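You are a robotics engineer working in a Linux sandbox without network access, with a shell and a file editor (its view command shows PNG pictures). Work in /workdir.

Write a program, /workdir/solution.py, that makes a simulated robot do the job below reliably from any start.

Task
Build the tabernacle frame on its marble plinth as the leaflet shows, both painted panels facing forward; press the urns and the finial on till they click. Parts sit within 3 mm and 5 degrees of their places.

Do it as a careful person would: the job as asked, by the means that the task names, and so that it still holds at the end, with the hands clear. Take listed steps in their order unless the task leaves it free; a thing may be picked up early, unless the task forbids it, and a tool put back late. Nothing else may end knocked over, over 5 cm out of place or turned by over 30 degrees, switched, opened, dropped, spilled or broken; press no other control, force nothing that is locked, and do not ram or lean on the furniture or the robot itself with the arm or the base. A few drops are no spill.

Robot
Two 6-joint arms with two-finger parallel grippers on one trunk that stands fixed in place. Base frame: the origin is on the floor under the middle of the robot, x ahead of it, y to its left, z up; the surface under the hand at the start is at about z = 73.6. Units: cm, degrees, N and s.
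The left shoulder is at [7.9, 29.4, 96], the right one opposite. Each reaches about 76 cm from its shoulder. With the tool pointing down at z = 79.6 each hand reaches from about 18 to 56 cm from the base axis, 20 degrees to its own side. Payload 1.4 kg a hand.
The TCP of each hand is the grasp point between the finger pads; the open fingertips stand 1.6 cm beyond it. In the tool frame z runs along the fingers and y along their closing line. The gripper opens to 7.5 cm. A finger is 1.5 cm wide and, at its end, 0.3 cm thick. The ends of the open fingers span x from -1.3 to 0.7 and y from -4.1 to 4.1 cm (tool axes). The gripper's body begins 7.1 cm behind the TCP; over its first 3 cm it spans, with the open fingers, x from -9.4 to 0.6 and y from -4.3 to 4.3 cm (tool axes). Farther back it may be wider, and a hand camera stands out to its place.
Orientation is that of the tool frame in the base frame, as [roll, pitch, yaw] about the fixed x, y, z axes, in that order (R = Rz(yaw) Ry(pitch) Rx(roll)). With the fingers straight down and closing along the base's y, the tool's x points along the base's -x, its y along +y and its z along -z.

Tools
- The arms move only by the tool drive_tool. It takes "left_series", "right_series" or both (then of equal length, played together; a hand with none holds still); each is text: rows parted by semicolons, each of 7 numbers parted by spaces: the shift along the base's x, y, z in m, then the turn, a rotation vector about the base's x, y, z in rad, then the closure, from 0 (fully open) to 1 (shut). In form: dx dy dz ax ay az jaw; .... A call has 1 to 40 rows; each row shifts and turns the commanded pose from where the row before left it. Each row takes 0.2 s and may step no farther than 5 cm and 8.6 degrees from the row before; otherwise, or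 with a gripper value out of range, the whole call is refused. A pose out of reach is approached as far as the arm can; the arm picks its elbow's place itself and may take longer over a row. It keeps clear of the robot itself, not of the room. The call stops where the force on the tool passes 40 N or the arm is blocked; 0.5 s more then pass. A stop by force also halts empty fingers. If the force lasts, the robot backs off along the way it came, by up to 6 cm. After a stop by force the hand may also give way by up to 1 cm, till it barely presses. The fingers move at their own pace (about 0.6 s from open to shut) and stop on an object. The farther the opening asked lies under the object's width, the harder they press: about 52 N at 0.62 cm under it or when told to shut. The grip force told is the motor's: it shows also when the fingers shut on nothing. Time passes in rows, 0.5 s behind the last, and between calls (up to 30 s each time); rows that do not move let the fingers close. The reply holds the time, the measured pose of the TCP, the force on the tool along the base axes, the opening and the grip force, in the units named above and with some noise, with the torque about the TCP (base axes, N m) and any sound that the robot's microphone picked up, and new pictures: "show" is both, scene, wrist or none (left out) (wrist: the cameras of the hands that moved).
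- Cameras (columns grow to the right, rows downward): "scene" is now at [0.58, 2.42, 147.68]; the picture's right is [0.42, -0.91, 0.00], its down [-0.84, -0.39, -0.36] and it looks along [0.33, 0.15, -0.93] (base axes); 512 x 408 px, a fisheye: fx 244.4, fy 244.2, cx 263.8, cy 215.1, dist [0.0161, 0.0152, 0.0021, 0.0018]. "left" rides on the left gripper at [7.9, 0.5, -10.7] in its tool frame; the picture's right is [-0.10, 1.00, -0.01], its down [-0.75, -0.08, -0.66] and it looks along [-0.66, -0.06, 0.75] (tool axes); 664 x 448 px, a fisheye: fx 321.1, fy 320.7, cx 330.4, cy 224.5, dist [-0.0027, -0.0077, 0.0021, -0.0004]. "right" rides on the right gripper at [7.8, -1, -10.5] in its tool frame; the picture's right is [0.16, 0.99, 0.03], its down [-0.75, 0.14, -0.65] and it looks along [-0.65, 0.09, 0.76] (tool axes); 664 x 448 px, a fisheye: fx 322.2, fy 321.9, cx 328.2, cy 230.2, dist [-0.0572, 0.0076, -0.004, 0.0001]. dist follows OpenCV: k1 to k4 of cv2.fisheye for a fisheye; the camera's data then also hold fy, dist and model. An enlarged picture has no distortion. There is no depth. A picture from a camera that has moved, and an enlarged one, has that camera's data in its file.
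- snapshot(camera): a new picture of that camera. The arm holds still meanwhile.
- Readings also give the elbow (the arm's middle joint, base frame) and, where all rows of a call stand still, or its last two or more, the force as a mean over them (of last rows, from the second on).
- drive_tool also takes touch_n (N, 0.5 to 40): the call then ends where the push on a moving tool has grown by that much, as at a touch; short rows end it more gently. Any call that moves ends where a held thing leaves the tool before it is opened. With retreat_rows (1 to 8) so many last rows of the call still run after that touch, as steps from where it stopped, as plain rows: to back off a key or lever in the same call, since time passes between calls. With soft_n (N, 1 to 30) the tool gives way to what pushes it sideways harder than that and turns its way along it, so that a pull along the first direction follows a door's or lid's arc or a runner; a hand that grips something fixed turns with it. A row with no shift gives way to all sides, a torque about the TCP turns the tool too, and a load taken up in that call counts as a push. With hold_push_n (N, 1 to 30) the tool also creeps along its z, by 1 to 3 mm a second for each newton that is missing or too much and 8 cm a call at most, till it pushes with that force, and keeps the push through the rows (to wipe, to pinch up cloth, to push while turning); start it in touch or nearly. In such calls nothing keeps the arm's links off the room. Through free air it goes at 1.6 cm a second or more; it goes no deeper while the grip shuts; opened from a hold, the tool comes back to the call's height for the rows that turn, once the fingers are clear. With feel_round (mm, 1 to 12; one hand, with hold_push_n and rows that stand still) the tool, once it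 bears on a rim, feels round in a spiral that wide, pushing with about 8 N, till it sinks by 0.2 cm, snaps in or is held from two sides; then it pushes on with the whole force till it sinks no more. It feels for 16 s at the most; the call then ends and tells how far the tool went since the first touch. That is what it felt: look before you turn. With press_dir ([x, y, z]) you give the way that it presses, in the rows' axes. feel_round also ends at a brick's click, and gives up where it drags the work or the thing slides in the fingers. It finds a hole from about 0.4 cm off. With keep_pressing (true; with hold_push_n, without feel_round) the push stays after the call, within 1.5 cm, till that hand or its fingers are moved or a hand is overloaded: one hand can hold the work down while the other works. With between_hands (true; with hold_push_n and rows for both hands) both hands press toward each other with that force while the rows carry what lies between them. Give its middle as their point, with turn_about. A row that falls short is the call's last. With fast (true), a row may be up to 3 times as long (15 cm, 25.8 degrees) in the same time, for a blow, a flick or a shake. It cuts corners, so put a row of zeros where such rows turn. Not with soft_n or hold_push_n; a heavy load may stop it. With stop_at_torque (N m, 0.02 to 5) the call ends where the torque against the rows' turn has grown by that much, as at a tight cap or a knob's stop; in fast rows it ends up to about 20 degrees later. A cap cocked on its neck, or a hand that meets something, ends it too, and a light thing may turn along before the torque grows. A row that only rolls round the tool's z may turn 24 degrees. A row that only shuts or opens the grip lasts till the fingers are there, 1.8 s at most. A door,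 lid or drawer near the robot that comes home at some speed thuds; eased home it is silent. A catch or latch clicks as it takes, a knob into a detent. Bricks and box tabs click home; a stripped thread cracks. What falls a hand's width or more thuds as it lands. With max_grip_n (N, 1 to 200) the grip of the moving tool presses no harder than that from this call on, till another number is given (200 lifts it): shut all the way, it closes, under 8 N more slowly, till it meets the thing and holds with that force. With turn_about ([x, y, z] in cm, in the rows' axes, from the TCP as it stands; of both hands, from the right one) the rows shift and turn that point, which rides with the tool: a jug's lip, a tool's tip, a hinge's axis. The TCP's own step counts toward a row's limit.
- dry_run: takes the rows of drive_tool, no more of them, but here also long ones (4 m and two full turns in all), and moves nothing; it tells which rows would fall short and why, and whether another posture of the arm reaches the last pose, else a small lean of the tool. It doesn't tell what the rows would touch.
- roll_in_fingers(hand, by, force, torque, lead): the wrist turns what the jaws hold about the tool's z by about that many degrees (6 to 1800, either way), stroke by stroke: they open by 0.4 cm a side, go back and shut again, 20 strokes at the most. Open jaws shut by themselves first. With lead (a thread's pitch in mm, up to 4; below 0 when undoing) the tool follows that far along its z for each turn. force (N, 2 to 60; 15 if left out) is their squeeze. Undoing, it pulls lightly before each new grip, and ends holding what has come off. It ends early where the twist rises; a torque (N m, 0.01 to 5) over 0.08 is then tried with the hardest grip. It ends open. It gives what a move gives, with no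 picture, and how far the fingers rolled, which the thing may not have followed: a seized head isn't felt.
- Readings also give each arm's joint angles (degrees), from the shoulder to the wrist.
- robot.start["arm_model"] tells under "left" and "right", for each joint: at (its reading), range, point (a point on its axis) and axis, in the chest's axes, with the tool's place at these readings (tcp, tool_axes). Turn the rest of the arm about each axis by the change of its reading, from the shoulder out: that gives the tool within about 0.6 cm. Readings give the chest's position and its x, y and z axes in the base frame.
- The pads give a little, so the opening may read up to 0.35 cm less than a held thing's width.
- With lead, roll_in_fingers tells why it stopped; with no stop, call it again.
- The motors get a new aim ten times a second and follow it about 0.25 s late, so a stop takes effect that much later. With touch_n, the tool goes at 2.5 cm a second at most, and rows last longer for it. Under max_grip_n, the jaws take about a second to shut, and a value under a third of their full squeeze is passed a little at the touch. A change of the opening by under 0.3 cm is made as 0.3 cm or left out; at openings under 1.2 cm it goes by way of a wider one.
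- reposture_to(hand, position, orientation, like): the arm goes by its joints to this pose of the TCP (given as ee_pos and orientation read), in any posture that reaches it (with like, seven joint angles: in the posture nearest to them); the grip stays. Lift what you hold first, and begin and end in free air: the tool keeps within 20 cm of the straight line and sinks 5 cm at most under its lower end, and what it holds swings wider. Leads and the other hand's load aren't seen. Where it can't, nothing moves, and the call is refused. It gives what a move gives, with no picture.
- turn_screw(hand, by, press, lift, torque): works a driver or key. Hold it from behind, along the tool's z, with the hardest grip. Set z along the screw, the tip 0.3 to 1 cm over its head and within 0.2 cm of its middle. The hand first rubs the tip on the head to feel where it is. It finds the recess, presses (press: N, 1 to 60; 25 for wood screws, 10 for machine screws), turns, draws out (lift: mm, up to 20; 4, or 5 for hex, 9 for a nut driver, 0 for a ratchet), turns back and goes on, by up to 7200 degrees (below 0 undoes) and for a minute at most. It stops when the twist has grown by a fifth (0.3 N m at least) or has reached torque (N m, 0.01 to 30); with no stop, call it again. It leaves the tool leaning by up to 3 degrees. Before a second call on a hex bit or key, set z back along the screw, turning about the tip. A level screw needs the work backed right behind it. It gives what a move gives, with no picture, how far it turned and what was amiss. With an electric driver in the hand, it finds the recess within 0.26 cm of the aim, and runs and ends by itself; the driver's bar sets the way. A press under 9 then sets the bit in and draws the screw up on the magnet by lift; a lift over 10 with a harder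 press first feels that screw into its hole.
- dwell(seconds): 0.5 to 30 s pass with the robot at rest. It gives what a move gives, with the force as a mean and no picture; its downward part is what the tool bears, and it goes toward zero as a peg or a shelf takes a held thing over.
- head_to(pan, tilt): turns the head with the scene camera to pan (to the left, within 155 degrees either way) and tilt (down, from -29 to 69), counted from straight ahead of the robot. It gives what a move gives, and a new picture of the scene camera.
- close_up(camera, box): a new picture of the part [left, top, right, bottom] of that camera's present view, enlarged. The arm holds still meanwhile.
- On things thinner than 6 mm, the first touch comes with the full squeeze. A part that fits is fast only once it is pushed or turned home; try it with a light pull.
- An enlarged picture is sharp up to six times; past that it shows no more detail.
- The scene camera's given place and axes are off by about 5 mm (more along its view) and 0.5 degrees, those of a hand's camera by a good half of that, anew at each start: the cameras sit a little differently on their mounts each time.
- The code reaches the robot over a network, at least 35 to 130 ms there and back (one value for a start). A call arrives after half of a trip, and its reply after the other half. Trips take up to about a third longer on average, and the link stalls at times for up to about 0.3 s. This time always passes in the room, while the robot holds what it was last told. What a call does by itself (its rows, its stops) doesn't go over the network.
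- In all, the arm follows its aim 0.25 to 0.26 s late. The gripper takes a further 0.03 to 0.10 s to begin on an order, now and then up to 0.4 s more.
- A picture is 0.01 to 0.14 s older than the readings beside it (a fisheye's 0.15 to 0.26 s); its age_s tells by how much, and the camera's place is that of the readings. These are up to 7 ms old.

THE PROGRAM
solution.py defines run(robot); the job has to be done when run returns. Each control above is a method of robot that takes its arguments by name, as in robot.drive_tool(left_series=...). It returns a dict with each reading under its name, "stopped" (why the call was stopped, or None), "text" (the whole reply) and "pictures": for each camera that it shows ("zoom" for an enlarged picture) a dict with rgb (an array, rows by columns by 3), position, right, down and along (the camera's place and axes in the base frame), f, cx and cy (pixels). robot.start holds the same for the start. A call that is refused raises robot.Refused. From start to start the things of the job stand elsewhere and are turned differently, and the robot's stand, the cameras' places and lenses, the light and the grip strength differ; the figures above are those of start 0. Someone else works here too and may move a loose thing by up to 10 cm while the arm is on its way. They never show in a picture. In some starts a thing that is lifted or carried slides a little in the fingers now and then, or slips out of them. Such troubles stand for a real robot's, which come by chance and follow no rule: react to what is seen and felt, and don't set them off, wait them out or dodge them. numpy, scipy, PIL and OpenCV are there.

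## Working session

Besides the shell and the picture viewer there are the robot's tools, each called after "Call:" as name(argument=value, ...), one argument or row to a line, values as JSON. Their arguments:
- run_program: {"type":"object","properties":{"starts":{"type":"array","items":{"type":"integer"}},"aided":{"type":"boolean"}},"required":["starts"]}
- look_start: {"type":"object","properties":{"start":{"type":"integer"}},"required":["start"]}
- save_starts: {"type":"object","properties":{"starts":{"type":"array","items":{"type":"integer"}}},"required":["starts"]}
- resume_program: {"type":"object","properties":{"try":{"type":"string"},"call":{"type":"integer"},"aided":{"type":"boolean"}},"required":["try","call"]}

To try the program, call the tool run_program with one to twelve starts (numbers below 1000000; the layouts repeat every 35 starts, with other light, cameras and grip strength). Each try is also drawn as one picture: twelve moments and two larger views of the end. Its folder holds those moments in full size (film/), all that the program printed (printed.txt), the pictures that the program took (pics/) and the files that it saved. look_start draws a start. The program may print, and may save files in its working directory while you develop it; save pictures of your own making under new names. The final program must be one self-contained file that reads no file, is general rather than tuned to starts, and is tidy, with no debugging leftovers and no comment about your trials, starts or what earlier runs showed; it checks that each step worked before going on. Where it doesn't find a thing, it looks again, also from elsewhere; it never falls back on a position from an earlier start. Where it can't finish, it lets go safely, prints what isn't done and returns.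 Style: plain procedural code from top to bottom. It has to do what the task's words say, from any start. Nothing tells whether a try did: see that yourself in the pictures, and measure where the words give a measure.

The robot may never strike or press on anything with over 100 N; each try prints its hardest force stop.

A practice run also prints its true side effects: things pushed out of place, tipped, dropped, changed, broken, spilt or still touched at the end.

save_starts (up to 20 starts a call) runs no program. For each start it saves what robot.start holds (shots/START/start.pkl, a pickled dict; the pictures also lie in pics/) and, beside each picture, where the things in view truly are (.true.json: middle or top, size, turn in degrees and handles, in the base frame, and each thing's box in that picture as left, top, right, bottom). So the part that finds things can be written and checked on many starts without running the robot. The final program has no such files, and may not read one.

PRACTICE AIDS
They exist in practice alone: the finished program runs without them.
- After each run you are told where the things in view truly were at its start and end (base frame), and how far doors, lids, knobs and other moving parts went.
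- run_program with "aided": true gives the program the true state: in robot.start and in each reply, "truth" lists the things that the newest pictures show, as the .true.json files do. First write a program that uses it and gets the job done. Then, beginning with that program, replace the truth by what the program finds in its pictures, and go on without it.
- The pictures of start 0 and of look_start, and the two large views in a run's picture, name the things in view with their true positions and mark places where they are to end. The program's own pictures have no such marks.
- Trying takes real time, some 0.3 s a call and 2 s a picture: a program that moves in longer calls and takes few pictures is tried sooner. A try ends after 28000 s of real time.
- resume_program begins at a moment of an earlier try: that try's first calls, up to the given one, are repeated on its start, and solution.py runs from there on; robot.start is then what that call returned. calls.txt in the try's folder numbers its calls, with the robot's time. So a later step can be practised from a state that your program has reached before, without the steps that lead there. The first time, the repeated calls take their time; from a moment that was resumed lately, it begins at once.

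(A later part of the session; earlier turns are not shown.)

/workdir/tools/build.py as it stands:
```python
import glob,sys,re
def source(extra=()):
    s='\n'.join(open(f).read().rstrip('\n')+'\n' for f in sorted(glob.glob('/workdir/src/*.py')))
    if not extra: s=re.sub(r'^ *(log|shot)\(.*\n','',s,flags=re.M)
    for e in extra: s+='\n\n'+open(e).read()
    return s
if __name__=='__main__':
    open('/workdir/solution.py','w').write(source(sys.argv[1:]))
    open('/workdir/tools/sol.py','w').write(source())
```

```bash
cd /workdir && cat src/80_plan.py src/90_run.py
```

```text
# ---------------------------------------------------------------- choosing grips

# The leaflet's steps after the plinth: kind, place along the plinth, height of its foot,
# and how far it slides down onto its seat.
STEPS = [[('apron', 0, 1.4, 0.6)], [('pedestal', end * SPAN, 2, 1.2) for end in ENDS], [('sill', 0, 5, 2)],
         [('base', end * SPAN, 6.2, 0.8) for end in ENDS], [('column', end * SPAN, 7.8, 0.9) for end in ENDS],
         [('landscape', 0, 5.4, 0.8)], [('capital', end * SPAN, 17, 2.5) for end in ENDS], [('frieze', 0, 18.6, 0.9)],
         [('cornice', 0, 20.8, 1.9)], [('pediment', 0, 21.8, 0.8)],
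         [('finial', 0, 25.4, 0.9)], [('urn', end * URN_SPAN, 21.8, 0.9) for end in ENDS]]

# A capital is let go this far up its peg, as the landscape leaves the fingers no room lower down.
SLIDE = {'capital': 1.1}

ONE_WAY, TWO_WAYS, FOUR_WAYS, ALL_ROUND = ([yaw * Z for yaw in range(0, 360, step)] for step in (360, 180, 90, 30))

# Where the fingers can pinch each kind: x, z, the height of the face below, the width,
# the turns of the closing line from y, and how much less that pinch is liked.
PINCHES = {
    'apron': [(x, 2.5, 0, 0.8, TWO_WAYS, abs(x) / 3) for x in (0, -3.8, 3.8)],
    'landscape': [(x, z, 0, 1, TWO_WAYS, abs(x) / 3) for x in (0, -3.8, 3.8) for z in (11.7, 8)],
    'sill': [(x, 0.6, 0, 5.2, TWO_WAYS if x else ONE_WAY, x / 2) for x in (0, 4, 8)],
    'cornice': [(x, 0.55, 0, 5.6, TWO_WAYS if x else ONE_WAY, x / 2) for x in (0, 4, 8)]
    + [(TENON_SPAN, 1.45, 1, 0.8, FOUR_WAYS, 10)],
    'frieze': [(x, 1.2, 0, 3.8, TWO_WAYS if x else ONE_WAY, x / 2) for x in (0, 3.5, 7)]
    + [(URN_SPAN, 3.1, 2.2, 0.8, ALL_ROUND, 20)],
    'pediment': [(0, 1.9, 0, 2.4, ONE_WAY, 0), (3, 1.3, 0, 2.4, TWO_WAYS, 1), (5.4, 0.6, 0, 2.4, TWO_WAYS, 20),
                 (0, 4.05, 3.6, 0.8, ALL_ROUND[:6], 12)],
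    'column': [(0, z, 0, 2.12 - 0.03 * z, ONE_WAY, abs(z - 6) / 4) for z in (8, 6, 3.5)],
    'pedestal': [(0, 1.9, 0, 3.8, ONE_WAY, 0), (0, 3.9, 3, 0.8, [yaw * Z for yaw in range(0, 90, 15)], 5)],
    'capital': [(0, 1.2, 0, 3, ONE_WAY, 0)],
    'base': [(0, 0.6, 0, 3.04, ONE_WAY, 0), (0, 2.05, 1.6, 0.8, ONE_WAY, 8)],
    'urn': [(0, 2.2, 0, 2.38, ONE_WAY, 0), (0, 1.75, -9, 3.5, [90 * X, -90 * X], 8)],
    'finial': [(0, 1.4, 0, 2, ONE_WAY, 0), (0, 1.48, -9, 2.97, [90 * X, -90 * X], 8)],
}
SLOPES = [*range(-180, 180, 10), -55, -45, 45, 55]
PANELS, PRESSED = ('apron', 'landscape'), ('urn', 'finial')

# Some parts can be taken askew by up to three times these turns; they right themselves between the pads.
SLANTS = {'apron': 7 * X, 'landscape': 7 * X, 'capital': 7 * Z, 'pedestal': 7 * Z, 'base': 5.5 * X,
          'pediment': 7 * Z, 'urn': 7 * X, 'finial': 7 * X}
BACK_OFF, LIFT = 4.5, 3.5
HARDEST_PUSH = 30


def opening_for(width):
    return np.clip(1.15 * width + 1.1, 2.8, FULL_OPENING)


def grips(kind, form, scale, eye):
    """Tool poses in a part's frame, with their widths and costs; a column seen end on would not show its lean."""
    found, part = [], {'shape': form, 'pose': np.eye(4)}
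    for x, z, ledge, width, spins, cost in PINCHES[kind]:
        shallow = z - ledge < 1
        slopes = [slope for slope in SLOPES if abs(slope) <= (0 if ledge < 0 else 60 if ledge else 180)]
        for spin, slope, short in itertools.product(spins, slopes, [1.25] if shallow else [0, 0.7, 1.25]):
            tool = shift([x * scale, 0, z * scale]) @ turn(spin) @ turn(slope * Y) @ DOWN @ shift(-short * Z)
            finger = placed_balls(tool, FINGER)
            too_low = max(ledge * scale + 0.15 - (finger[:, 2] - finger[:, 3]).min(), 0) if abs(slope) <= 50 else 0
            if too_low < 0.45 and gaps(placed_balls(tool, PALM), [part], 1).min() > 0.3:
                end_on = 12 * np.exp(-(angle(tool[:3, :3] @ eye, Z) / 17) ** 2) * (kind == 'column')
                insecure = (short + too_low - 0.6 * shallow) ** 2
                found.append((shift(too_low * Z) @ tool, width * scale, cost + end_on + insecure))
    return [np.array(column) for column in zip(*found)]


def symmetries(kind):
    return hinge(0 * Z, 2, np.arange(0, 360, 360 / (FOLDS[kind] or 24)))


def approaches(tools):
    """The poses that a tool passes just before and after it grips or lets go."""
    return np.stack([tools, shift(LIFT / 2 * Z) @ tools, shift(LIFT * Z) @ tools,
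                     tools @ shift(-BACK_OFF / 2 * Z), tools @ shift(-BACK_OFF * Z)], -3)


def tool_costs(arm, tools, opening, things, floor):
    """How awkward these tool poses are for an arm to grip or let go in; infinite where it cannot."""
    costs = np.full(len(tools), np.inf)
    hand = hand_balls(arm, opening)
    above_floor = (tools[:, 2, :3] @ hand[:, :3].T + tools[:, 2, 3:] - 1.2 * hand[:, 3]).min(1) > floor
    usable = np.flatnonzero(above_floor & (tools[:, 2, 2] < 0.2) & (np.abs(tools[:, 2, 1]) < 0.6))
    usable = usable[joints_for(arm, tools[usable])[1] > 2]
    joints, room = joints_for(arm, approaches(tools[usable]))
    room = np.minimum(room, 2 * wrist_reach(arm, joints) - 13).min(1)
    usable, joints, room = usable[room > 2], joints[room > 2], room[room > 2]
    if len(usable):
        balls = arm_balls(arm, joints.reshape(-1, 6), opening)
        apart, margins = arm_gaps(arm, balls, things, 1.8), np.clip(0.25 * balls[:, 3:, 3], 0.1, 0.6)
        least, spare = (gap.reshape(len(usable), -1).min(1) for gap in (apart - margins / 2, apart - margins))
        sight, bend = tools[usable, :3, :3] @ -arm['mount'][:3, 3], joints[..., 2].min(1) - arm['crook']
        tight = np.where(least > 0, 2.5 * np.maximum(1.2 - spare, 0) ** 2 + 40 * np.maximum(-spare, 0), np.inf)
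        strained = 16 * np.exp(-room / 4) + (np.maximum(30 - bend, 0) / 8) ** 2 + (joints[:, 0, 4] / 50 - 1.8) ** 2
        tilted = angle(sight, -Z) / 90 + (angle(tools[usable, :3, 2], -Z) / 55) ** 2 + 6 * np.abs(tools[usable, 2, 1])
        costs[usable] = tight + strained + tilted + 15 * np.maximum(unit(sight)[:, 2], 0)
    return costs


def grip_table(world, part, at, choices, slants=(0,), offsets=(0,)):
    """For each arm and each of the grips, its cost on a part in this pose, and the tool pose that has it."""
    upright, widths, _ = choices
    variants = []
    for slant, offset in itertools.product(slants, offsets):
        askew = turn(slant * SLANTS.get(part['kind'], Z)) @ upright
        askew[:, :3, 3] = upright[:, :3, 3] + offset * askew[:, :3, 1]
        variants += [(at @ turned_round @ askew, 2 * abs(slant) + slant ** 2 + 10 * abs(offset))
                     for turned_round in symmetries(part['kind'])]
    tools, extra = map(np.array, zip(*variants))
    mat = world['mat']
    floor = min(mat['pose'][2, 3], moved(at, part['shape']['corners'])[:, 2].min())
    things = obstacles(world, part, world['table'], mat if floor > mat['pose'][2, 3] - 0.1 else None)
    costs = np.zeros((2, *tools.shape[:2])) + extra[:, None]
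    for (side, arm), width in itertools.product(enumerate(world['arms']), set(widths.round(1))):
        some = widths.round(1) == width
        found = tool_costs(arm, tools[:, some].reshape(-1, 4, 4), opening_for(width), things, floor)
        costs[side][:, some] += found.reshape(len(tools), -1)
    return costs.min(1), tools[costs.argmin(1), np.arange(len(widths))]


def free_places(world, part, count, rests, shunned=()):
    """Poses in which a part can lie on the mat with room around it; those between the arms come first."""
    form, mat = part['shape'], world['mat']
    spots = moved(mat['pose'], world['scale'] * np.mgrid[-46:47:2, -22:8:2, 0:1].reshape(3, -1).T)
    half = np.where(form['size'] == form['size'].max(), form['size'] / 2 - 1, 0)
    for rest in rests:
        folds = FOLDS[part['kind']] if abs(turn(rest)[2, 2]) > 0.99 else 1
        for yaw in np.arange(0, 360 / folds, 30) if folds else [0]:
            axes = (turn(yaw * Z) @ turn(rest))[:3, :3]
            balls = table((spots[:, None] + np.linspace(-half, half, 7) @ axes.T * [1, 1, 0]).reshape(-1, 3) + Z, 2)
            room = np.minimum(gaps(balls, without(blockers(world), part, mat), 6), -beyond_mat(world, balls[:, :3]).max(1))
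            room = np.minimum(room, gaps(balls, shunned, 20) - 10).reshape(len(spots), -1).min(1)
            worth = np.where(room > 2, room - 0.4 * cdist(spots, [arm['foot'] for arm in world['arms']]).max(1), -np.inf)
            for _ in range(count):
                if np.isfinite(worth.max()):
                    spot = spots[worth.argmax()]
                    worth[length(spots - spot) < 13] = -np.inf
                    yield settled(world, form, axes, spot)


def pick_table(world, part):
    """The grip table of a part where it lies; in a tight spot the fingers may also come down off centre."""
    slants = range(-3, 4) if part['kind'] in SLANTS else (0,)
    for offsets in ((0,), (-0.4, 0, 0.4)):
        costs, tools = grip_table(world, part, part['pose'], world['grips'][part['kind']], slants, offsets)
        if costs.min() < 6:
            break
    return costs, tools


def grudges(world, tools):
    """Added costs for tool poses like those that went wrong."""
    costs = np.zeros(tools.shape[:-2])
    for failed in world['failures']:
        apart = (tools - failed)[..., :3, :] / [0.5, 0.5, 0.5, 3]
        costs += 8 * np.exp(-(apart ** 2).sum((-2, -1)))
    return costs


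def plan_move(world, part, goals):
    """The cheapest way to bring a part to one of the goals, by way of the mat if need be: its first carry."""
    choices = world['grips'][part['kind']]
    places = [part['pose'], *goals]
    tables = [pick_table(world, part)] + [grip_table(world, part, at, choices) for at in goals]
    if not goals or np.isinf(tables[0][0]).all() or all(np.isinf(costs).all() for costs, _ in tables[1:]):
        return None
    for count, rests, enough in ((0, [], 18), (2, [0 * X], 30), (5, RESTS[part['kind']], np.inf)):
        for at in free_places(world, part, count, rests):
            places.append(at)
            tables.append(grip_table(world, part, at, choices))
        costs = np.array([costs + grudges(world, tools) + choices[2] / 2 + 3 for costs, tools in tables])
        carries = np.array([(row + costs).min((1, 2)) for row in costs])
        total, after, _ = dijkstra(np.where(np.isfinite(carries), carries, 0), indices=range(1, len(goals) + 1),
                                   return_predecessors=True, min_only=True)
        if total[0] < enough:
            both = costs[0] + costs[after[0]]
            side, grip = np.unravel_index(both.argmin(), both.shape)
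            return {'part': part, 'cost': total[0], 'arm': world['arms'][side], 'width': choices[1][grip],
                    'tool': tables[0][1][side, grip], 'grip': choices[0][grip], 'final': after[0] <= len(goals),
                    'place': tables[after[0]][1][side, grip] @ inverse(choices[0][grip])}
    return None


def loose_parts(world, kind=None):
    return [part for part in world['parts'] if 'seat' not in part and kind in (None, part['kind'])]


def plan_aside(world, part, shunned):
    """A carry that takes a part well away from some things."""
    move = plan_move(world, part, list(free_places(world, part, 4, RESTS[part['kind']][:1], shunned)))
    return move and dict(move, final=False)


def plan_clearing(world, part, goals, depth=2):
    """A carry that takes away a neighbour that keeps the hands from a part or from its goal."""
    ends = [dict(part, pose=at) for at in (part['pose'], *goals)]
    near = [other for other in without(loose_parts(world), part)
            if gaps(table(middle_of(other), other['shape']['radius']), ends, 13) < 12]
    for group in itertools.chain(*(itertools.combinations(near, count) for count in (1, 2, 3))):
        cleared = dict(world, parts=without(world['parts'], *group))
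        tables = [pick_table(cleared, part)] + [grip_table(cleared, part, at, world['grips'][part['kind']]) for at in goals]
        if all(np.isfinite(costs).any() for costs, _ in tables):
            for other in group:
                move = plan_aside(world, other, ends) or (depth > 1 and plan_clearing(world, other, [], depth - 1))
                if move:
                    return move
    return None


def plan_rescue(world):
    """A carry that takes a part from where the rising frame would keep the hands from it."""
    plinth, seats = the_plinth(world), open_seats(world)
    for part in loose_parts(world):
        if not part.get('free') and length(middle_of(part) - middle_of(plinth)) < 28:
            earlier = seats[:max(k for k, seat in enumerate(seats) if seat[0] == part['kind'])]
            frame = [{'shape': world['shapes'][seat[0]], 'pose': seat_pose(world, seat)} for seat in earlier]
            now, then = (pick_table(dict(world, parts=frame_parts(world) + more), part)[0].min() for more in ([], frame))
            part['free'] = not then > now + 6
            move = not part['free'] and plan_aside(world, part, [plinth])
            if move:
                return move
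    return None


def plan_step(world, seat):
    """The next carry toward filling a seat."""
    parts, goal = loose_parts(world, seat[0]), shift(SLIDE.get(seat[0], 0) * Z) @ seat_pose(world, seat)
    for plan in (plan_move, plan_clearing):
        moves = list(filter(None, (plan(world, part, [goal]) for part in parts)))
        if moves:
            return min(moves, key=lambda move: move['cost'])
    raise Setback('no hand can bring the %s to its seat' % seat[0])


def plan_press(world, part):
    """The arm and the tool pose in which the joints bend least under a push on a seated part."""
    tools, widths, _ = world['grips'][part['kind']]
    lowest = (placed_balls(tools, FINGER) @ [0, 0, 1, -1]).min(1)
    tools = tools[(widths == widths[0]) & (lowest > 0.65) & (lowest < 1.4)]
    tools = np.vstack(part['pose'] @ symmetries(part['kind'])[:, None] @ tools)
    options = []
    for arm in world['arms']:
        joints = joints_for(arm, tools)[0]
        lead = HARDEST_PUSH * overdrive(arm, joints, part['pose'][:3, 3])
        beyond = np.maximum(joints + lead - arm['limits'][:, 1] + 2, 0).max(1)
        costs = tool_costs(arm, tools, opening_for(widths[0]), obstacles(world, part), 0)
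        costs += np.abs(lead[:, 3:]).max(1) / 2 + beyond + grudges(world, tools)
        options.append((-costs.min(), arm, tools[costs.argmin()], widths[0]))
    if np.isinf(best(options)[0]):
        raise Setback('no hand can press the %s' % part['kind'])
    return best(options)[1:]

# ---------------------------------------------------------------- the job

def open_seats(world):
    taken = [part['seat'] for part in frame_parts(world)]
    return [seat for step in STEPS for seat in step if seat not in taken]


def unpressed(world):
    return [part for part in frame_parts(world) if part['kind'] in PRESSED and not part.get('clicked')]


def to_press(world):
    return [part for part in unpressed(world) if part.get('presses', 0) < 4]


def advance(world, seat):
    """Make one carry toward filling a seat. A tool pose counts among the failures till its step has worked."""
    kind = seat[0]
    parts = loose_parts(world, kind)
    if not parts or 'plinth' in missing_kinds(world):
        raise Setback('the %s is not in sight' % ('plinth' if parts else kind))
    if kind in PANELS and not parts[0].get('faced'):
        check_face(world, parts[0])
    move = plan_rescue(world) or plan_step(world, seat)
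    park(world, other_arm(world, move['arm']))
    world['failures'].append(move['tool'])
    if pick_up(world, move):
        world['failures'][-1] = move['place'] @ move['grip']
        if move['final']:
            seat_part(world, move['arm'], move['place'], seat)
        else:
            set_down(world, move['arm'], move['place'])
    world['failures'].pop()


def free_hands(world):
    """Put down what a hand still holds, and open and raise a hand that has shut on something else or on nothing."""
    for arm in world['arms']:
        if arm['opening'] == 0:
            glide(world, arm, tool_pose(arm))
            if arm['held'] and arm['width'] > SHUT:
                lift(world, arm, 2.5)
                see_held(world, arm, look(world, arm))
                put_away(world, arm)
            else:
                world['parts'] = without(world['parts'], arm['held'])
                let_go(world, arm)


def attempt(step, *arguments):
    """Do a step, and tell whether it worked."""
    try:
        step(*arguments)
    except (Setback, ValueError) as why:
        print('Setback:', why)
        return False
    return True


def carry_on(world, unsure):
    if unsure:
        free_hands(world)
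        take_stock(world)
    if to_press(world):
        press_home(world, to_press(world)[0])
    elif open_seats(world):
        advance(world, open_seats(world)[0])


def work_left(world):
    return 2 * len(open_seats(world)) + len(to_press(world))


def build(world):
    """Fill the seats in the leaflet's order. After a setback and at the end, see how things stand."""
    least_left, fruitless, unsure = work_left(world), 0, bool(missing_kinds(world))
    while fruitless < 14:
        last_look = not work_left(world)
        unsure = not attempt(carry_on, world, unsure or last_look)
        if last_look and not unsure and not work_left(world):
            return
        fruitless = 0 if work_left(world) < least_left else fruitless + 1 + unsure
        least_left = min(work_left(world), least_left)


def withdraw(world):
    """Leave the hands empty and clear of the work."""
    any(attempt(free_hands, world) for _ in range(3))
    for arm in world['arms']:
        if arm['held']:
            attempt(touch_down, world, arm, (tool_pose(arm) - world['table']['pose'])[2, 3])
        any(attempt(park, world, arm) for _ in range(2))


def run(robot):
    world = {'robot': robot, 'arms': [make_arm(robot.start, name) for name in ('left', 'right')], 'parts': [],
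             'ghosts': [], 'failures': [], 'rearward': X, 'chance': np.random.default_rng(0)}
    raised = all(attempt(follow, world, arm, [arm['joints'], PARKED]) for arm in world['arms'])
    if raised and any(attempt(get_bearings, world, pan) for pan in (5, -3, 13)):
        build(world)
        withdraw(world)
    undone = ['the %s is not in place' % seat[0] for seat in open_seats(world)]
    undone += ['the %s has not clicked on' % part['kind'] for part in unpressed(world)]
    print('Not done: ' + '; '.join(undone) if undone else 'The frame is built.')
```

```bash
cd /workdir && cat src/85_skill.py
```

```text
# ---------------------------------------------------------------- picking and placing

SHUT = 0.3
LIGHT_GRIP, FULL_GRIP = 5, 200
FAIR_LIKENESS, GOOD_LIKENESS = 0.35, 0.5

# Where to try a part on its seat: how far along the line of sight, where the camera is least sure, and across it.
TRIES = [(0, 0), (0.16, 0), (0, 0.15), (-0.16, 0), (0, -0.15), (0.32, 0), (0.16, 0.16), (0.16, -0.16), (-0.32, 0),
         (-0.16, 0.16), (-0.16, -0.16), (0, 0.3), (0, -0.3)]
LOW_ENOUGH = {'capital': 0.7, 'urn': 0.4, 'finial': 0.4}


def fingers(arm):
    return [{'shape': FINGER_SHAPES[side], 'pose': tool_pose(arm) @ shift(side * (arm['width'] / 2 + 0.12) * Y)}
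            for side in ENDS]


def see_held(world, arm, view, guesses=()):
    """Find how the part sits in the fingers, and how well its edges fit; the less expected a pose, the better it must fit."""
    part, tool, camera, mount = arm['held'], tool_pose(arm), view['camera'], true_mount(arm)
    things = blockers(world) + fingers(arm)
    views = [dict(view, balls=without_fingers(view['balls']))] + glance(world, part, things)

    def refit(expected, handicap, slip=np.eye(4)):
        part['pose'], camera['pose'] = tool @ slip @ expected, tool @ mount
        sliding = [freedom([part], tool[:3, 3], [0.2, 0.1, 0.2], [1, 3, 1], tool[:3, :3])] if handicap else []
        fit(views, [part], things, [camera_freedom(view, part)] + sliding, CLOSE_FIT)
        change = mount @ inverse(camera['pose']) @ part['pose'] @ inverse(expected)
        handicap += min(length(change[:3, 3]) / 10 + length(turn_between(np.eye(4), change)) / 120, 0.18)
        score = likeness(world, views, part, without(things, part)) - handicap
        return score, agreement(views, [part], things)[0], part['pose'], camera['pose']

    tried = [refit(part['in_hand'], 0), refit(part['in_hand'], 0.03)]
    tried += [refit(guess, 0.03 if k else -0.07) for k, guess in enumerate(guesses)]
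    if best(tried)[1] < 0.75:
        slips = [shift([x, 0, z]) @ turn(tilt * Y) for x in (-0.7, 0, 0.7) for z in (-0.6, 0, 0.6, 1.2)
                 for tilt in (-12, 0, 12)] + [turn(end * tilt) for end in ENDS for tilt in (12 * X, 12 * Z, 26 * Y)]
        tried += [refit(part['in_hand'], 0.12 / len(views), slip) for slip in slips]
    _, matched, part['pose'], camera['pose'] = best(tried)
    part['in_hand'] = mount @ inverse(camera['pose']) @ part['pose']
    trim_to(arm, camera)
    log('  views', [np.array(agreement([v], [part], things)) for v in views], np.array([t[0] for t in tried[:6]]), len(tried))
    shot(views, world['parts'], part['kind'])
    if arm['width'] < SHUT:
        raise Setback('the %s has slipped out' % part['kind'])
    return matched


def close_on(world, arm, part, grip, width):
    """Shut the fingers; gives the part's likely poses in them, from squared up by the pads to as askew as it stood.

    A panel that is taken askew gets a light grip at first, as a hard one would wedge it in its rack.
    """
    in_hand = max(inverse(tool_pose(arm)) @ part['pose'] @ symmetries(part['kind']), key=lambda at: np.trace(at @ grip))
    askew = in_hand @ grip
    slant = angle(askew[:3, 1], Y)
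    set_opening(world, arm, 0, max_grip_n=LIGHT_GRIP if slant > 5 and part['kind'] in PANELS else FULL_GRIP)
    if not -0.45 < arm['width'] + 0.15 - width < 0.45 + slant / 15:
        raise Setback('the fingers missed the %s' % part['kind'])
    guesses = [shift(-askew[1, 3] * Y) @ turn(share * np.degrees(np.cross(askew[:3, 1], Y))) @ in_hand
               for share in np.linspace(1, 0, int(slant / 5) + 1)]
    part['in_hand'], arm['held'], arm['pressed'] = guesses[0], part, part if part['kind'] in PRESSED else None
    return guesses


def pick_up(world, move):
    """Take a part and lift it; tells whether things still lay as the move was planned for."""
    part, arm, count = move['part'], move['arm'], len(world['parts'])
    approach = inverse(part['pose']) @ move['tool']
    arm['opening'] = opening_for(move['width'])
    travel_to(world, arm, move['tool'] @ shift(-BACK_OFF * Z))
    view = look(world, arm)
    if not still_there(world, view, part):
        forget(world, part)
    forget_gone(world, view, [other for other in without(loose_parts(world), part)
                              if length(middle_of(other) - eye_of(view)) < 30])
    if world['ghosts']:
        find_parts(world, view)
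        if len(world['parts']) < count:
            raise Setback('a part is not where it was')
        world['ghosts'] = []
        return False
    home_in(world, arm, part['pose'] @ approach @ shift(-BACK_OFF * Z), 0.5)
    home_in(world, arm, part['pose'] @ approach @ shift(-0.4 * Z), 0.4)
    still_there(world, look(world, arm), part)
    home_in(world, arm, part['pose'] @ approach, 0.15)
    guesses = close_on(world, arm, part, move['grip'], move['width'])
    lift(world, arm, LIFT)
    set_opening(world, arm, 0, max_grip_n=FULL_GRIP)
    see_held(world, arm, look(world, arm), guesses)
    return True


def lift(world, arm, height):
    """Raise the held part; where it does not come along, leave it."""
    start = tool_pose(arm)
    targets = np.array([shift(height * Z + back * unit(arm['foot'] - start[:3, 3])) @ start for back in (0, 0.5, 1, 2, 3)])
    try:
        home_in(world, arm, targets[np.minimum(joints_for(arm, targets)[1], 0).argmax()], 0.8)
    except Setback:
        if arm['width'] > SHUT and (tool_pose(arm) - start)[2, 3] < 1:
            let_go(world, arm)
        raise


def lower(world, arm, goal, depth):
    """Let the held part straight down, shaking it where it catches; gives the height at which it stays."""
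    part = arm['held']
    height = (part['pose'] - goal)[2, 3]
    tool, lowest = shift(-height * Z) @ tool_pose(arm), 0 if part['kind'] in SLIDE else -0.4
    for _ in range(8):
        aim, before = max(min(height, depth) - 0.8, lowest), min(height, depth - 0.2)
        glide(world, arm, shift(aim * Z) @ tool, 0.4, touching=True)
        log('    low %.2f'%aim, (part['pose'] - goal)[:3, 3], turn_between(goal, part['pose']).round(1), arm['force'].round())
        if max(aim + 0.35, 0.2) < (part['pose'] - goal)[2, 3] < depth - 0.15 + 0.3 * (part['kind'] in ('pedestal', 'base')):
            wiggle(world, arm, shift(aim * Z) @ tool)
            log('    wig     ', (part['pose'] - goal)[:3, 3], turn_between(goal, part['pose']).round(1), arm['force'].round())
        height = (part['pose'] - goal)[2, 3]
        if aim == lowest or height > before - 0.15:
            break
    return height


def let_go(world, arm):
    """Open a little for the part to settle, then further; a tilted hand rises as it draws back."""
    glide(world, arm, tool_pose(arm))
    arm['held'] = None
    for opening in (arm['width'] + 0.65, opening_for(arm['width'])):
        set_opening(world, arm, opening, max_grip_n=FULL_GRIP)
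    tool = tool_pose(arm)
    way = [tool @ shift(min(1.5 * back, 1.3) * tool[2, 0] * X - back * Z) for back in np.linspace(0, BACK_OFF, 10)]
    last = len(way) - 1 - np.minimum(joints_for(arm, np.array(way[::-1]))[1], -1).argmax()
    drive(world, arm, readings_for(arm, way[:last] + [way[last]] * 3))


def touch_down(world, arm, most):
    """Go on downward till the held part is borne, and let go."""
    tool = tool_pose(arm)
    for depth in np.arange(0.9, most, 0.4):
        glide(world, arm, shift(-depth * Z) @ tool, 0.4, touching=True)
        if (tool - tool_pose(arm))[2, 3] < 0.95 * depth - 0.2:
            break
    let_go(world, arm)


def set_down(world, arm, place):
    """Put the held part on the mat."""
    part = arm['held']
    travel_to(world, arm, shift(LIFT * Z) @ place @ inverse(part['in_hand']))
    doubt = 0.6 if see_held(world, arm, look(world, arm)) > 0.55 else 3
    home_in(world, arm, shift(doubt * Z) @ place @ inverse(part['in_hand']), 0.3)
    touch_down(world, arm, doubt + 2)
    part['pose'] = settled(world, part['shape'], place[:3, :3], middle_of(part))
    if not still_there(world, look(world, arm, [part]), part):
        raise Setback('the %s did not stay where it was put' % part['kind'])


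def insert(world, arm, on_plinth, depth, lead_in):
    """Line the held part up over its seat and let it down; where it meets the rim, try a little aside."""
    part, plinth = arm['held'], the_plinth(world)
    anchor = plinth['pose']

    def tool_for(offset):
        return shift(offset) @ plinth['pose'] @ on_plinth @ inverse(part['in_hand'])

    def check_grip():
        joints, room = joints_for(arm, approaches(tool_for(0 * Z))[:4])
        apart = arm_gaps(arm, arm_balls(arm, joints, arm['width']), obstacles(world, part), 1)
        if room.min() < -1 or apart.min() < -0.1:
            raise Setback('the grip on the %s no longer suits its seat' % part['kind'])

    def see_both():
        move_along(frame_parts(world), anchor @ inverse(plinth['pose']))
        view = look(world, arm)
        if see_held(world, arm, view) < 0.5:
            raise Setback('the %s has turned in the fingers' % part['kind'])
        if not see_frame(world, view, screens(world, arm)):
            raise Setback('the frame is not where it was')
        check_grip()

    check_grip()
    travel_to(world, arm, tool_for(LIFT * Z + lead_in))
    see_both()
    anchor = plinth['pose']
    swoop(world, arm, tool_for((depth + 0.9) * Z + lead_in / 2), lead_in)
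    see_both()
    sight = heading((part['pose'] - tool_pose(arm) @ arm['mount'])[:3, 3])
    for count, (along, across) in enumerate(TRIES):
        aside = moved(turn(sight * Z), [along + 0.08 * (part['kind'] in PRESSED), across, 0])
        hover = aside + (depth + 0.45) * Z
        for share in (1, 0.7, 0.5, 0.5):
            swoop(world, arm, between(tool_pose(arm), tool_for(hover), [share])[0], lead_in)
            see_both()
            goal = plinth['pose'] @ on_plinth
            miss = (part['pose'] - goal)[:3, 3] - hover
            log('    hov', aside, miss, turn_between(goal, part['pose']).round(1), 'sight %.0f' % sight)
            if length(miss[:2]) + abs(turn_between(goal, part['pose'])[2]) * part['shape']['size'][0] / 200 < 0.1:
                break
        low_enough = max(LOW_ENOUGH.get(part['kind'], 0.27), min(0.27 + 0.1 * count, depth - 0.35, 0.6))
        if lower(world, arm, goal, depth) < low_enough or part.get('clicked'):
            return
        glide(world, arm, tool_for(hover), 0.5, touching=True)
    raise Setback('the %s does not go onto its seat' % part['kind'])


def seating(world, hand_views, part, home, seat):
    """How well the pictures show a part that was let go, and whether it then sits on its seat, not perched or leaning."""
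    part['pose'], things, tried = home, blockers(world), []
    scene_views = glance(world, part, things)
    if agreement(hand_views + scene_views, [part], things)[1] < 5 * part['shape']['radius']:
        return FAIR_LIKENESS, True
    rise, lean = seat[3] * world['scale'], np.degrees(min(seat[3] / part['shape']['size'][0], 0.25))
    faults = [shift(height * Z) @ turn(tilt * Y) for height, tilt in ((rise, 0), (rise / 2, lean), (rise / 2, -lean))]
    faults += [turn(end * 9 * X) for end in ENDS if part['kind'] == 'landscape']
    for faulty, offset in enumerate([np.eye(4)] + faults):
        part['pose'], views = home @ offset, [dict(view, camera=dict(view['camera'])) for view in hand_views]
        free = freedom([part], part['pose'][:3, 3], *((0.3, 6) if faulty else ([0.06, 0.06, 0.04], 1)))
        fit(views + scene_views, [part], things, [free, *map(camera_freedom, views)], CLOSE_FIT[not faulty:])
        score = likeness(world, views + scene_views, part, without(things, part))
        tried.append((score - 0.2 * bool(faulty), part['pose']))
    score, part['pose'] = best(tried)
    log('   seen', np.array([t[0] for t in tried]), middle_of(part) - middle_of(dict(part, pose=home)), turn_between(home, part['pose']), len(hand_views), len(scene_views))
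    shot(hand_views + scene_views, world['parts'], 'after')
    astray = length(middle_of(part) - moved(home, part['shape']['middle']))
    return score, astray < 0.4 and angle(part['pose'][:3, 2], Z) < 5


def seat_part(world, arm, place, seat):
    part, plinth = arm['held'], the_plinth(world)
    on_plinth, slide = inverse(plinth['pose']) @ place, SLIDE.get(part['kind'], 0)
    clear_of_apron = 0.7 * np.sign(seat[1]) * plinth['pose'][:3, 0] * (part['kind'] == 'pedestal')
    try:
        insert(world, arm, on_plinth, seat[3] * world['scale'] - slide, clear_of_apron)
    except Setback as why:
        if arm['width'] > SHUT or length((part['pose'] - place)[:3, 3]) > LIFT + 1:
            glide(world, arm, shift(clear_of_apron) @ tool_pose(arm))
            raise
        print('Over its seat:', why)
    let_go(world, arm)
    home = shift(-slide * Z) @ plinth['pose'] @ on_plinth
    score, seated = seating(world, [look(world, arm, [part])], part, home, seat)
    if score < GOOD_LIKENESS or not seated:
        park(world, arm)
        score, seated = seating(world, [], part, home, seat)
    if score < FAIR_LIKENESS or not seated:
        raise Setback('the %s does not sit on its seat' % part['kind'])
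    part['pose'], part['seat'] = home, seat


def press_home(world, part):
    """Grip a seated part and push it straight down, harder and harder till it clicks."""
    part['presses'] = part.get('presses', 0) + 1
    arm, tool, width = plan_press(world, part)
    grip, arm['opening'] = inverse(part['pose']) @ tool, opening_for(width)
    park(world, other_arm(world, arm))
    world['failures'].append(tool)
    travel_to(world, arm, tool @ shift(-BACK_OFF * Z))
    if not see_frame(world, look(world, arm), blockers(world)):
        raise Setback('the frame is not where it was')
    home = part['pose']
    home_in(world, arm, home @ grip, 0.15)
    close_on(world, arm, part, grip, width)
    tool = tool_pose(arm)

    def push(newtons, sunk, touching):
        joints = solve_joints(arm, readings_for(arm, [shift(-depth * Z) @ tool for depth in sunk]))[0]
        lead = np.array(newtons)[:, None] * overdrive(arm, joints, home[:3, 3])
        drive(world, arm, link_poses(arm, joints + lead)[-1], touching)

    try:
        for force in range(6, HARDEST_PUSH + 1, 3):
            push([force - 2, force - 1, force, force, force], [(tool - tool_pose(arm))[2, 3]], True)
            log('    press', force, (part['pose'] - home)[:3, 3], turn_between(tool, tool_pose(arm)).round(1), arm['force'].round(1))
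            if part.get('clicked'):
                break
        push(np.linspace(force, 0.5, 10), np.linspace((tool - tool_pose(arm))[2, 3], 0.1, 10), False)
    finally:
        arm['held'], part['pose'] = None, home
    let_go(world, arm)
    if not part.get('clicked'):
        raise Setback('the %s has not clicked on' % part['kind'])
    world['failures'].pop()


def put_away(world, arm):
    """Put the held part down wherever its present grip allows."""
    part, side = arm['held'], int(arm is world['arms'][1])
    grip = [inverse(part['in_hand'])[None], np.array([arm['width']]), None]
    hanging = turn_between(np.eye(4), DOWN @ part['in_hand'])
    for rest in RESTS[part['kind']] + [hanging]:
        tables = [grip_table(world, part, shift(0.5 * Z) @ at, grip) for at in free_places(world, part, 5, [rest])]
        worth, tool = best([(-np.inf, None)] + [(-costs[side, 0] - grudges(world, tools[side, 0]), tools[side, 0])
                                                for costs, tools in tables])
        if np.isfinite(worth):
            world['failures'].append(tool)
            set_down(world, arm, shift(-0.5 * Z) @ tool @ part['in_hand'])
            world['failures'].pop()
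            return
    raise Setback('there is no room to put the %s down' % part['kind'])
```

```bash
cd /workdir && cat src/65_move.py src/62_body.py
```

```text
# ---------------------------------------------------------------- moving

PARKED = np.array([16.0, -35, 75, 50, 90, 0])
CM_PER_DEGREE = np.array([0.8, 0.8, 0.7, 0.4, 0.3, 0.2])


class Setback(Exception):
    """A step did not work; the message says why."""


def other_arm(world, arm):
    return without(world['arms'], arm)[0]


def present_balls(arm):
    return arm_balls(arm, arm['joints'], arm['width'])


def robot_balls(world):
    return np.vstack([present_balls(arm) for arm in world['arms']])


def obstacles(world, *ignored):
    return without(blockers(world) + world['room'] + world['ghosts'], *ignored)


def arm_gaps(arm, balls, things, most):
    """The distance of each ball beyond the shoulder from the things; the camera's also from its own arm."""
    found = gaps(balls[:, 3:], things, most)
    to_camera = length(balls[:, :15, :3] - balls[:, -1:, :3]) - balls[:, :15, 3] - balls[:, -1:, 3]
    found[:, -1] = np.minimum(found[:, -1], to_camera.min(1))
    return found


def clearance(world, arm, joints, most):
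    held = arm['held']
    balls = arm_balls(arm, joints, max(arm['width'], arm['opening']))
    if held:
        points = np.vstack([held['shape']['edges'][::5, :3], held['shape']['skin'][::13, :3]])
        load = placed_balls(true_links(arm, joints)[-1] @ held['in_hand'], table(points, 0.1))
        balls = np.concatenate([balls[:, :-1], load, balls[:, -1:]], 1)
    return np.minimum(arm_gaps(arm, balls, obstacles(world, held), most).min(1),
                      ball_gaps(balls, present_balls(other_arm(world, arm)), most + 2).min(1) - 2)


def waypoints(world, arm, ends):
    """Joint angles that a path might pass: back and up from its ends, then at random ever wider around it."""
    tools, chance, count = true_links(arm, ends)[-1], world['chance'], 500
    retreats = np.vstack([shift(up * Z) @ tools @ shift(-back * Z) for back in (0, 3, 7, 13) for up in (0, 3, 7, 13)])
    scattered = ends[0] + np.clip(chance.uniform(-0.3, 1.3, (count, 1)), 0, 1) * (ends[1] - ends[0])
    scattered += chance.normal(size=(count, 6)) * np.linspace(2, 25, count)[:, None] / np.sqrt(CM_PER_DEGREE)
    joints = np.clip(np.vstack([joints_for(arm, retreats[2:])[0], scattered]),
                     np.maximum(arm['limits'][:, 0] + 3, [-90, -90, arm['crook'] + 12, -90, 20, -180]),
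                     np.minimum(arm['limits'][:, 1] - 3, [120, 120, 170, 90, 160, 180]))
    return joints[wrist_reach(arm, joints) > 7]


def joint_distances(first, second):
    return cdist(np.atleast_2d(first) * CM_PER_DEGREE, np.atleast_2d(second) * CM_PER_DEGREE)


def joint_line(a, b):
    return np.linspace(a, b, int(joint_distances(a, b)[0, 0] / 1.2) + 3)


def shortest_path(world, arm, nodes, free):
    """A short way from the first node to the second that is free throughout and keeps the hand low."""
    heights = link_poses(arm, nodes)[-1][:, 2, 3] - world['mat']['pose'][2, 3]
    costs, checked = (joint_distances(nodes, nodes) + 5) * (1 + np.add.outer(heights, heights) / 100), set()
    for _ in range(len(nodes)):
        total, before = dijkstra(costs, indices=0, return_predecessors=True)
        if np.isinf(total[1]):
            break
        route = [1]
        while route[0]:
            route.insert(0, before[route[0]])
        for a, b in (pair for pair in zip(route, route[1:]) if pair not in checked):
            if not free(joint_line(nodes[a], nodes[b])).all():
                costs[a, b] = costs[b, a] = 0
                break
            checked.add((a, b))
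        else:
            return list(nodes[route])
    return None


def winding_path(ends, nodes, free):
    """Any free way between the ends, found by growing a tree of routes from each toward the nodes."""
    trees = [[[end]] for end in ends]

    def grow(tree, node):
        route = tree[joint_distances([route[-1] for route in tree], node).argmin()]
        line = joint_line(route[-1], node)
        count = np.append(free(line), False).argmin()
        tree.append(route + [node if count == len(line) else line[count * 2 // 3]])
        return count == len(line)

    for node, side in itertools.product(nodes, (0, 1)):
        grow(trees[side], node)
        if grow(trees[1 - side], trees[side][-1][-1]):
            route, kept = trees[0][-1] + trees[1][-1][-2::-1], [0]
            while kept[-1] < len(route) - 1:
                kept.append(max(k for k in range(kept[-1] + 1, len(route))
                                if k == kept[-1] + 1 or free(joint_line(route[kept[-1]], route[k])).all()))
            return [route[k] for k in kept]
    return None


def plan_path(world, arm, goal, wanted):
    """Joint angles that lead to the goal, with the wanted margin to everything or as much of it as can be had."""
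    ends = np.array([arm['joints'], goal])
    at_ends = clearance(world, arm, ends, wanted + 1) - 0.15
    for margin in (wanted, 1.8, 1, 0.4):

        def free(joints):
            needed = (at_ends + margin / 15 * joint_distances(joints, ends)).min(1)
            return clearance(world, arm, joints, margin + 0.1) >= np.minimum(needed, margin)

        nodes = waypoints(world, arm, ends)
        nodes = nodes[free(nodes)]
        path = shortest_path(world, arm, np.vstack([ends, nodes[:120]]), free) or winding_path(ends, nodes, free)
        if path:
            return path
    raise Setback('no clear way for the %s arm' % arm['name'])


def wrist_reach(arm, joints):
    links = link_poses(arm, joints)
    return dot(links[4][..., :3, 3] - arm['foot'], links[0][..., :3, 0])


def between(start, end, shares):
    offset, twist = (end - start)[:3, 3], turn_between(start, end)
    return [shift(share * offset) @ turn(share * twist, start[:3, 3]) @ start for share in shares]


def rows_for(start, end, jaw):
    offset, twist = (end - start)[:3, 3], turn_between(start, end)
    count = int(max(length(offset) / 4.9, length(twist) / 8.5)) + 1
    return [' '.join('%.6f' % v for v in [*offset / 100 / count, *np.radians(twist) / count, jaw])] * count


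def drive(world, arm, readings, touching=False, **options):
    """Command the arm so that, unhindered, it would give these readings.

    The arm's aim is the reading that its command stands for; after a move in free air that is the actual one.
    """
    robot, jaw = world['robot'], 1 - arm['opening'] / FULL_OPENING
    rows = [row for a, b in zip([arm['aim'], *readings], readings) for row in rows_for(a, b, jaw)]
    for first in range(0, len(rows), 40):
        try:
            reply = robot.drive_tool(**{arm['name'] + '_series': '; '.join(rows[first:first + 40])}, **options)
        except robot.Refused as why:
            raise Setback('a move of the %s arm was refused: %s' % (arm['name'], why))
        for each in world['arms']:
            read_arm(each, reply)
        arm['aim'] = readings[-1] if touching and not reply['stopped'] else arm['read']
        sound = re.search('heard:.*(snap|click|pop)', reply['text'])
        if sound and arm['pressed']:
            arm['pressed']['clicked'] = sound[1] != 'pop'
        if reply['stopped']:
            raise Setback('the %s arm was %s' % (arm['name'], reply['stopped']))


def eased(readings_at, stride, paces=np.ones(9)):
    """Readings along a way given as a function of 0 to 1, with a gentle start and end; paces below 1 slow it."""
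    marks = np.linspace(0, 1, len(paces))
    rough = readings_at(marks)
    rows = np.cumsum([0] + [max(length((b - a)[:3, 3]) / stride, length(turn_between(a, b)) / 7, 1e-6) / pace
                            for a, b, pace in zip(rough, rough[1:], np.minimum(paces[1:], paces[:-1]))])
    time = np.linspace(0, 1, int(1.5 * rows[-1]) + 3)[1:]
    return list(readings_at(np.interp(time * time * (3 - 2 * time), rows / rows[-1], marks)))


def follow(world, arm, path):
    """Move by the joints; as they lag unevenly, go slowly where things are near."""
    readings = []
    for a, b in zip(path, path[1:]):
        paces = np.maximum(clearance(world, arm, joint_line(a, b), 6) / 6, 0.33) if 'room' in world else np.ones(9)
        readings += eased(lambda shares: link_poses(arm, a + shares[:, None] * (b - a))[-1],
                          3 if arm['held'] else 4.4, paces)
    drive(world, arm, readings + readings[-1:])


def travel(world, arm, goal, margin=3):
    arm['trim'] = np.eye(4)
    if np.abs(goal - arm['joints']).max() > 1.5:
        follow(world, arm, plan_path(world, arm, goal, margin))


def travel_to(world, arm, tool):
    arm['trim'] = np.eye(4)
    travel(world, arm, joints_for(arm, tool)[0])


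def park(world, arm):
    if np.abs(PARKED - arm['joints']).max() > 6:
        travel(world, arm, PARKED)


def readings_for(arm, tools):
    joints, room = joints_for(arm, np.array([tool_pose(arm), *tools]))
    if room[1:].min() < min(room[0], 0) - 2:
        raise Setback('the %s arm cannot reach that far' % arm['name'])
    return link_poses(arm, joints[1:] + arm['joints'] - joints[0])[-1]


def glide(world, arm, tool, stride=1.5, touching=False):
    """Move the tool on a straight line."""
    start, end = arm['aim'], readings_for(arm, [tool])[0]
    drive(world, arm, eased(lambda shares: between(start, end, shares), stride) + [end, end], touching)


def home_in(world, arm, tool, within):
    """Go to a nearby pose, and make up for what the joints' friction leaves."""
    misses = [(tool - tool_pose(arm))[:3, 3]]
    while length(misses[-1]) > within and len(misses) < (5 if length(misses[-1]) > 0.5 else 4):
        glide(world, arm, tool)
        misses.append((tool - tool_pose(arm))[:3, 3])
        if len(misses) > 2 and misses[-1] @ unit(misses[-2]) > max(0.8, 0.6 * length(misses[-2])):
            arm['aim'] = shift(sum(misses[1:])) @ arm['aim']
            glide(world, arm, tool_pose(arm))
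            raise Setback('the %s hand is held up' % arm['name'])


def swoop(world, arm, tool, aside):
    """Rise to one side, then come straight down to a pose; from there the tool goes on downward without swerving."""
    across, roll = unit(np.cross(Z, tool[:3, 3] - arm['foot'])), -2 * arm['side'] * np.sign(arm['joints'][5] - 45)
    top = shift(2 * Z + aside + np.copysign(0.6, across @ aside + 1e-6) * across) @ tool @ turn(roll * Z)
    rising = [shift(aside + height * Z) @ tool for height in (0.3, 1)]
    sinking = [shift(height * Z + np.clip(height - 0.45, 0, 0.8) * aside) @ tool
               for height in (2, 1.7, 1.3, 0.9, 0.55, 0.3, 0.1, 0, 0)]
    drive(world, arm, readings_for(arm, rising + [top, top] + sinking))


def wiggle(world, arm, tool):
    """Shake the tool about a pose in a narrowing spiral."""
    offsets = np.linspace(0.5, 0, 13)[:, None] * np.resize(compass(4), (13, 3))
    drive(world, arm, readings_for(arm, [shift(offset) @ tool for offset in [*offsets, 0 * Z]]), touching=True)


def set_opening(world, arm, opening, **options):
    arm['opening'] = float(np.clip(opening, 0, FULL_OPENING))
    drive(world, arm, [arm['aim']] * 3, **options)

# ---------------------------------------------------------------- clearance
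# The arms are covered with balls (x, y, z, radius); the fingers' balls are tight, the others generous.

def beads(a, b, radius, count):
    return table(np.linspace(a, b, count), radius)


def finger_balls():
    rows = []
    for z in (1.52, 1.25, 0.85, 0.35, -0.3, -1.1, -2, -3.2, -4.6, -6):
        low, high, thick = (np.interp(z, FINGER_SECTIONS[:, 0], column) for column in FINGER_SECTIONS.T[1:])
        rows.append(beads((low + thick / 2, thick / 2, z), (high - thick / 2, thick / 2, z), thick / 2, 4))
    return np.vstack(rows)


# Along a finger: z, its range in x, and its thickness.
FINGER_SECTIONS = np.array([(-6, -9.2, 1.1, 3), (-4.8, -8.5, 1.1, 3), (-3.4, -4.4, 1, 2.9), (-2, -3.2, 0.95, 2),
                            (0, -1.6, 0.75, 1.1), (1.7, -0.55, 0.55, 0.3)])
FINGER_SHAPES = {side: shape([piece([np.array([(x, side * y, z) for z, low, high, thick in FINGER_SECTIONS
                                               for x in (low, high) for y in (0, thick)])])]) for side in ENDS}
FINGER = finger_balls()
PALM = np.vstack([beads((-8.2, y, -8), (-0.6, y, -8), 2.1, 4) for y in (-2.8, -0.9, 0.9, 2.8)]
                 + [beads((-7.4, 0, -11.5), (-4.4, 0, -11.5), 3.7, 2)])
LINK_BALLS = [beads(-5 * Z, 0 * Z, 5.5, 2), beads(4 * Z, 26.4 * Z, 5.2, 6), beads((-5.8, 0, 1.4), 25.2 * Z, 4.4, 7),
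              np.vstack([beads((-3, 0, 3.5), (-7.5, 0, 7.4), 4, 3)]), beads(-Z, 2 * Z, 3.9, 2)]


def placed_balls(poses, balls):
    centres = balls[:, :3] @ np.swapaxes(poses[..., :3, :3], -1, -2) + poses[..., None, :3, 3]
    return np.concatenate([centres, np.broadcast_to(balls[:, 3:], centres.shape[:-1] + (1,))], -1)


def hand_balls(arm, opening):
    finger = FINGER + [0, opening / 2, 0, 0]
    camera = moved(arm['mount'], -1.0 * Z)
    return np.vstack([finger, finger * [1, -1, 1, 1], PALM, beads((0, 0, -11.3), camera, 1.1, 6), [[*camera, 2.5]]])


def arm_balls(arm, joints, opening):
    links = true_links(arm, joints)
    return np.concatenate([placed_balls(link, balls) for link, balls in zip(links, LINK_BALLS)]
                          + [placed_balls(links[-1], hand_balls(arm, opening))], -2)


def gaps(balls, things, most):
    """Each ball's distance from the nearest of the things, or the given most if that is less."""
    centres, radii = np.ascontiguousarray(balls.reshape(-1, 4)[:, :3].T), balls[..., 3].ravel()
    found = np.full(len(radii), float(most))
    low, high = centres - radii - most, centres + radii + most
    for thing in things:
        form, corners = thing['shape'], moved(thing['pose'], thing['shape']['corners'])
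        overlap = (low < corners.max(0)[:, None]) & (high > corners.min(0)[:, None])
        near = np.flatnonzero(overlap[0] & overlap[1] & overlap[2])
        local = thing['pose'][:3, :3].T @ (centres[:, near] - thing['pose'][:3, 3:])
        for planes, box in zip(form['planes'], form['boxes'][..., None]) if len(near) else ():
            apart = np.sqrt((np.maximum(np.maximum(box[0] - local, local - box[1]), 0) ** 2).sum(0))
            nearer = np.flatnonzero(apart - radii[near] < found[near])
            by_planes = (planes[:, :3] @ local[:, nearer] + planes[:, 3:]).max(0)
            apart = np.where(by_planes > 0, np.maximum(by_planes, apart[nearer]), by_planes)
            found[near[nearer]] = np.minimum(found[near[nearer]], apart - radii[near[nearer]])
    return found.reshape(balls.shape[:-1])


def ball_gaps(balls, others, most):
    flat = balls.reshape(-1, 4)
    apart, nearest = cKDTree(others[:, :3]).query(flat[:, :3], distance_upper_bound=most + 11)
    return np.minimum(apart - np.append(others[:, 3], 0)[nearest] - flat[:, 3], most).reshape(balls.shape[:-1])
```

```bash
cd /workdir && cat exp/e3.py | head -30 && python tools/build.py exp/dbg.py exp/e3.py && wc -l solution.py
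```

```text
RESUME=None
_run=run
def run(robot):
    if RESUME:
        w=restore(robot,RESUME);build(w);withdraw(w)
    else: _run(Spy(robot));w=DBG['world']
    log('open',open_seats(w))
    dump(w,'w%04d'%DBG['calls'])
_get_bearings=get_bearings
def get_bearings(w,*a): DBG['world']=w;return _get_bearings(w,*a)
2398 solution.py
```

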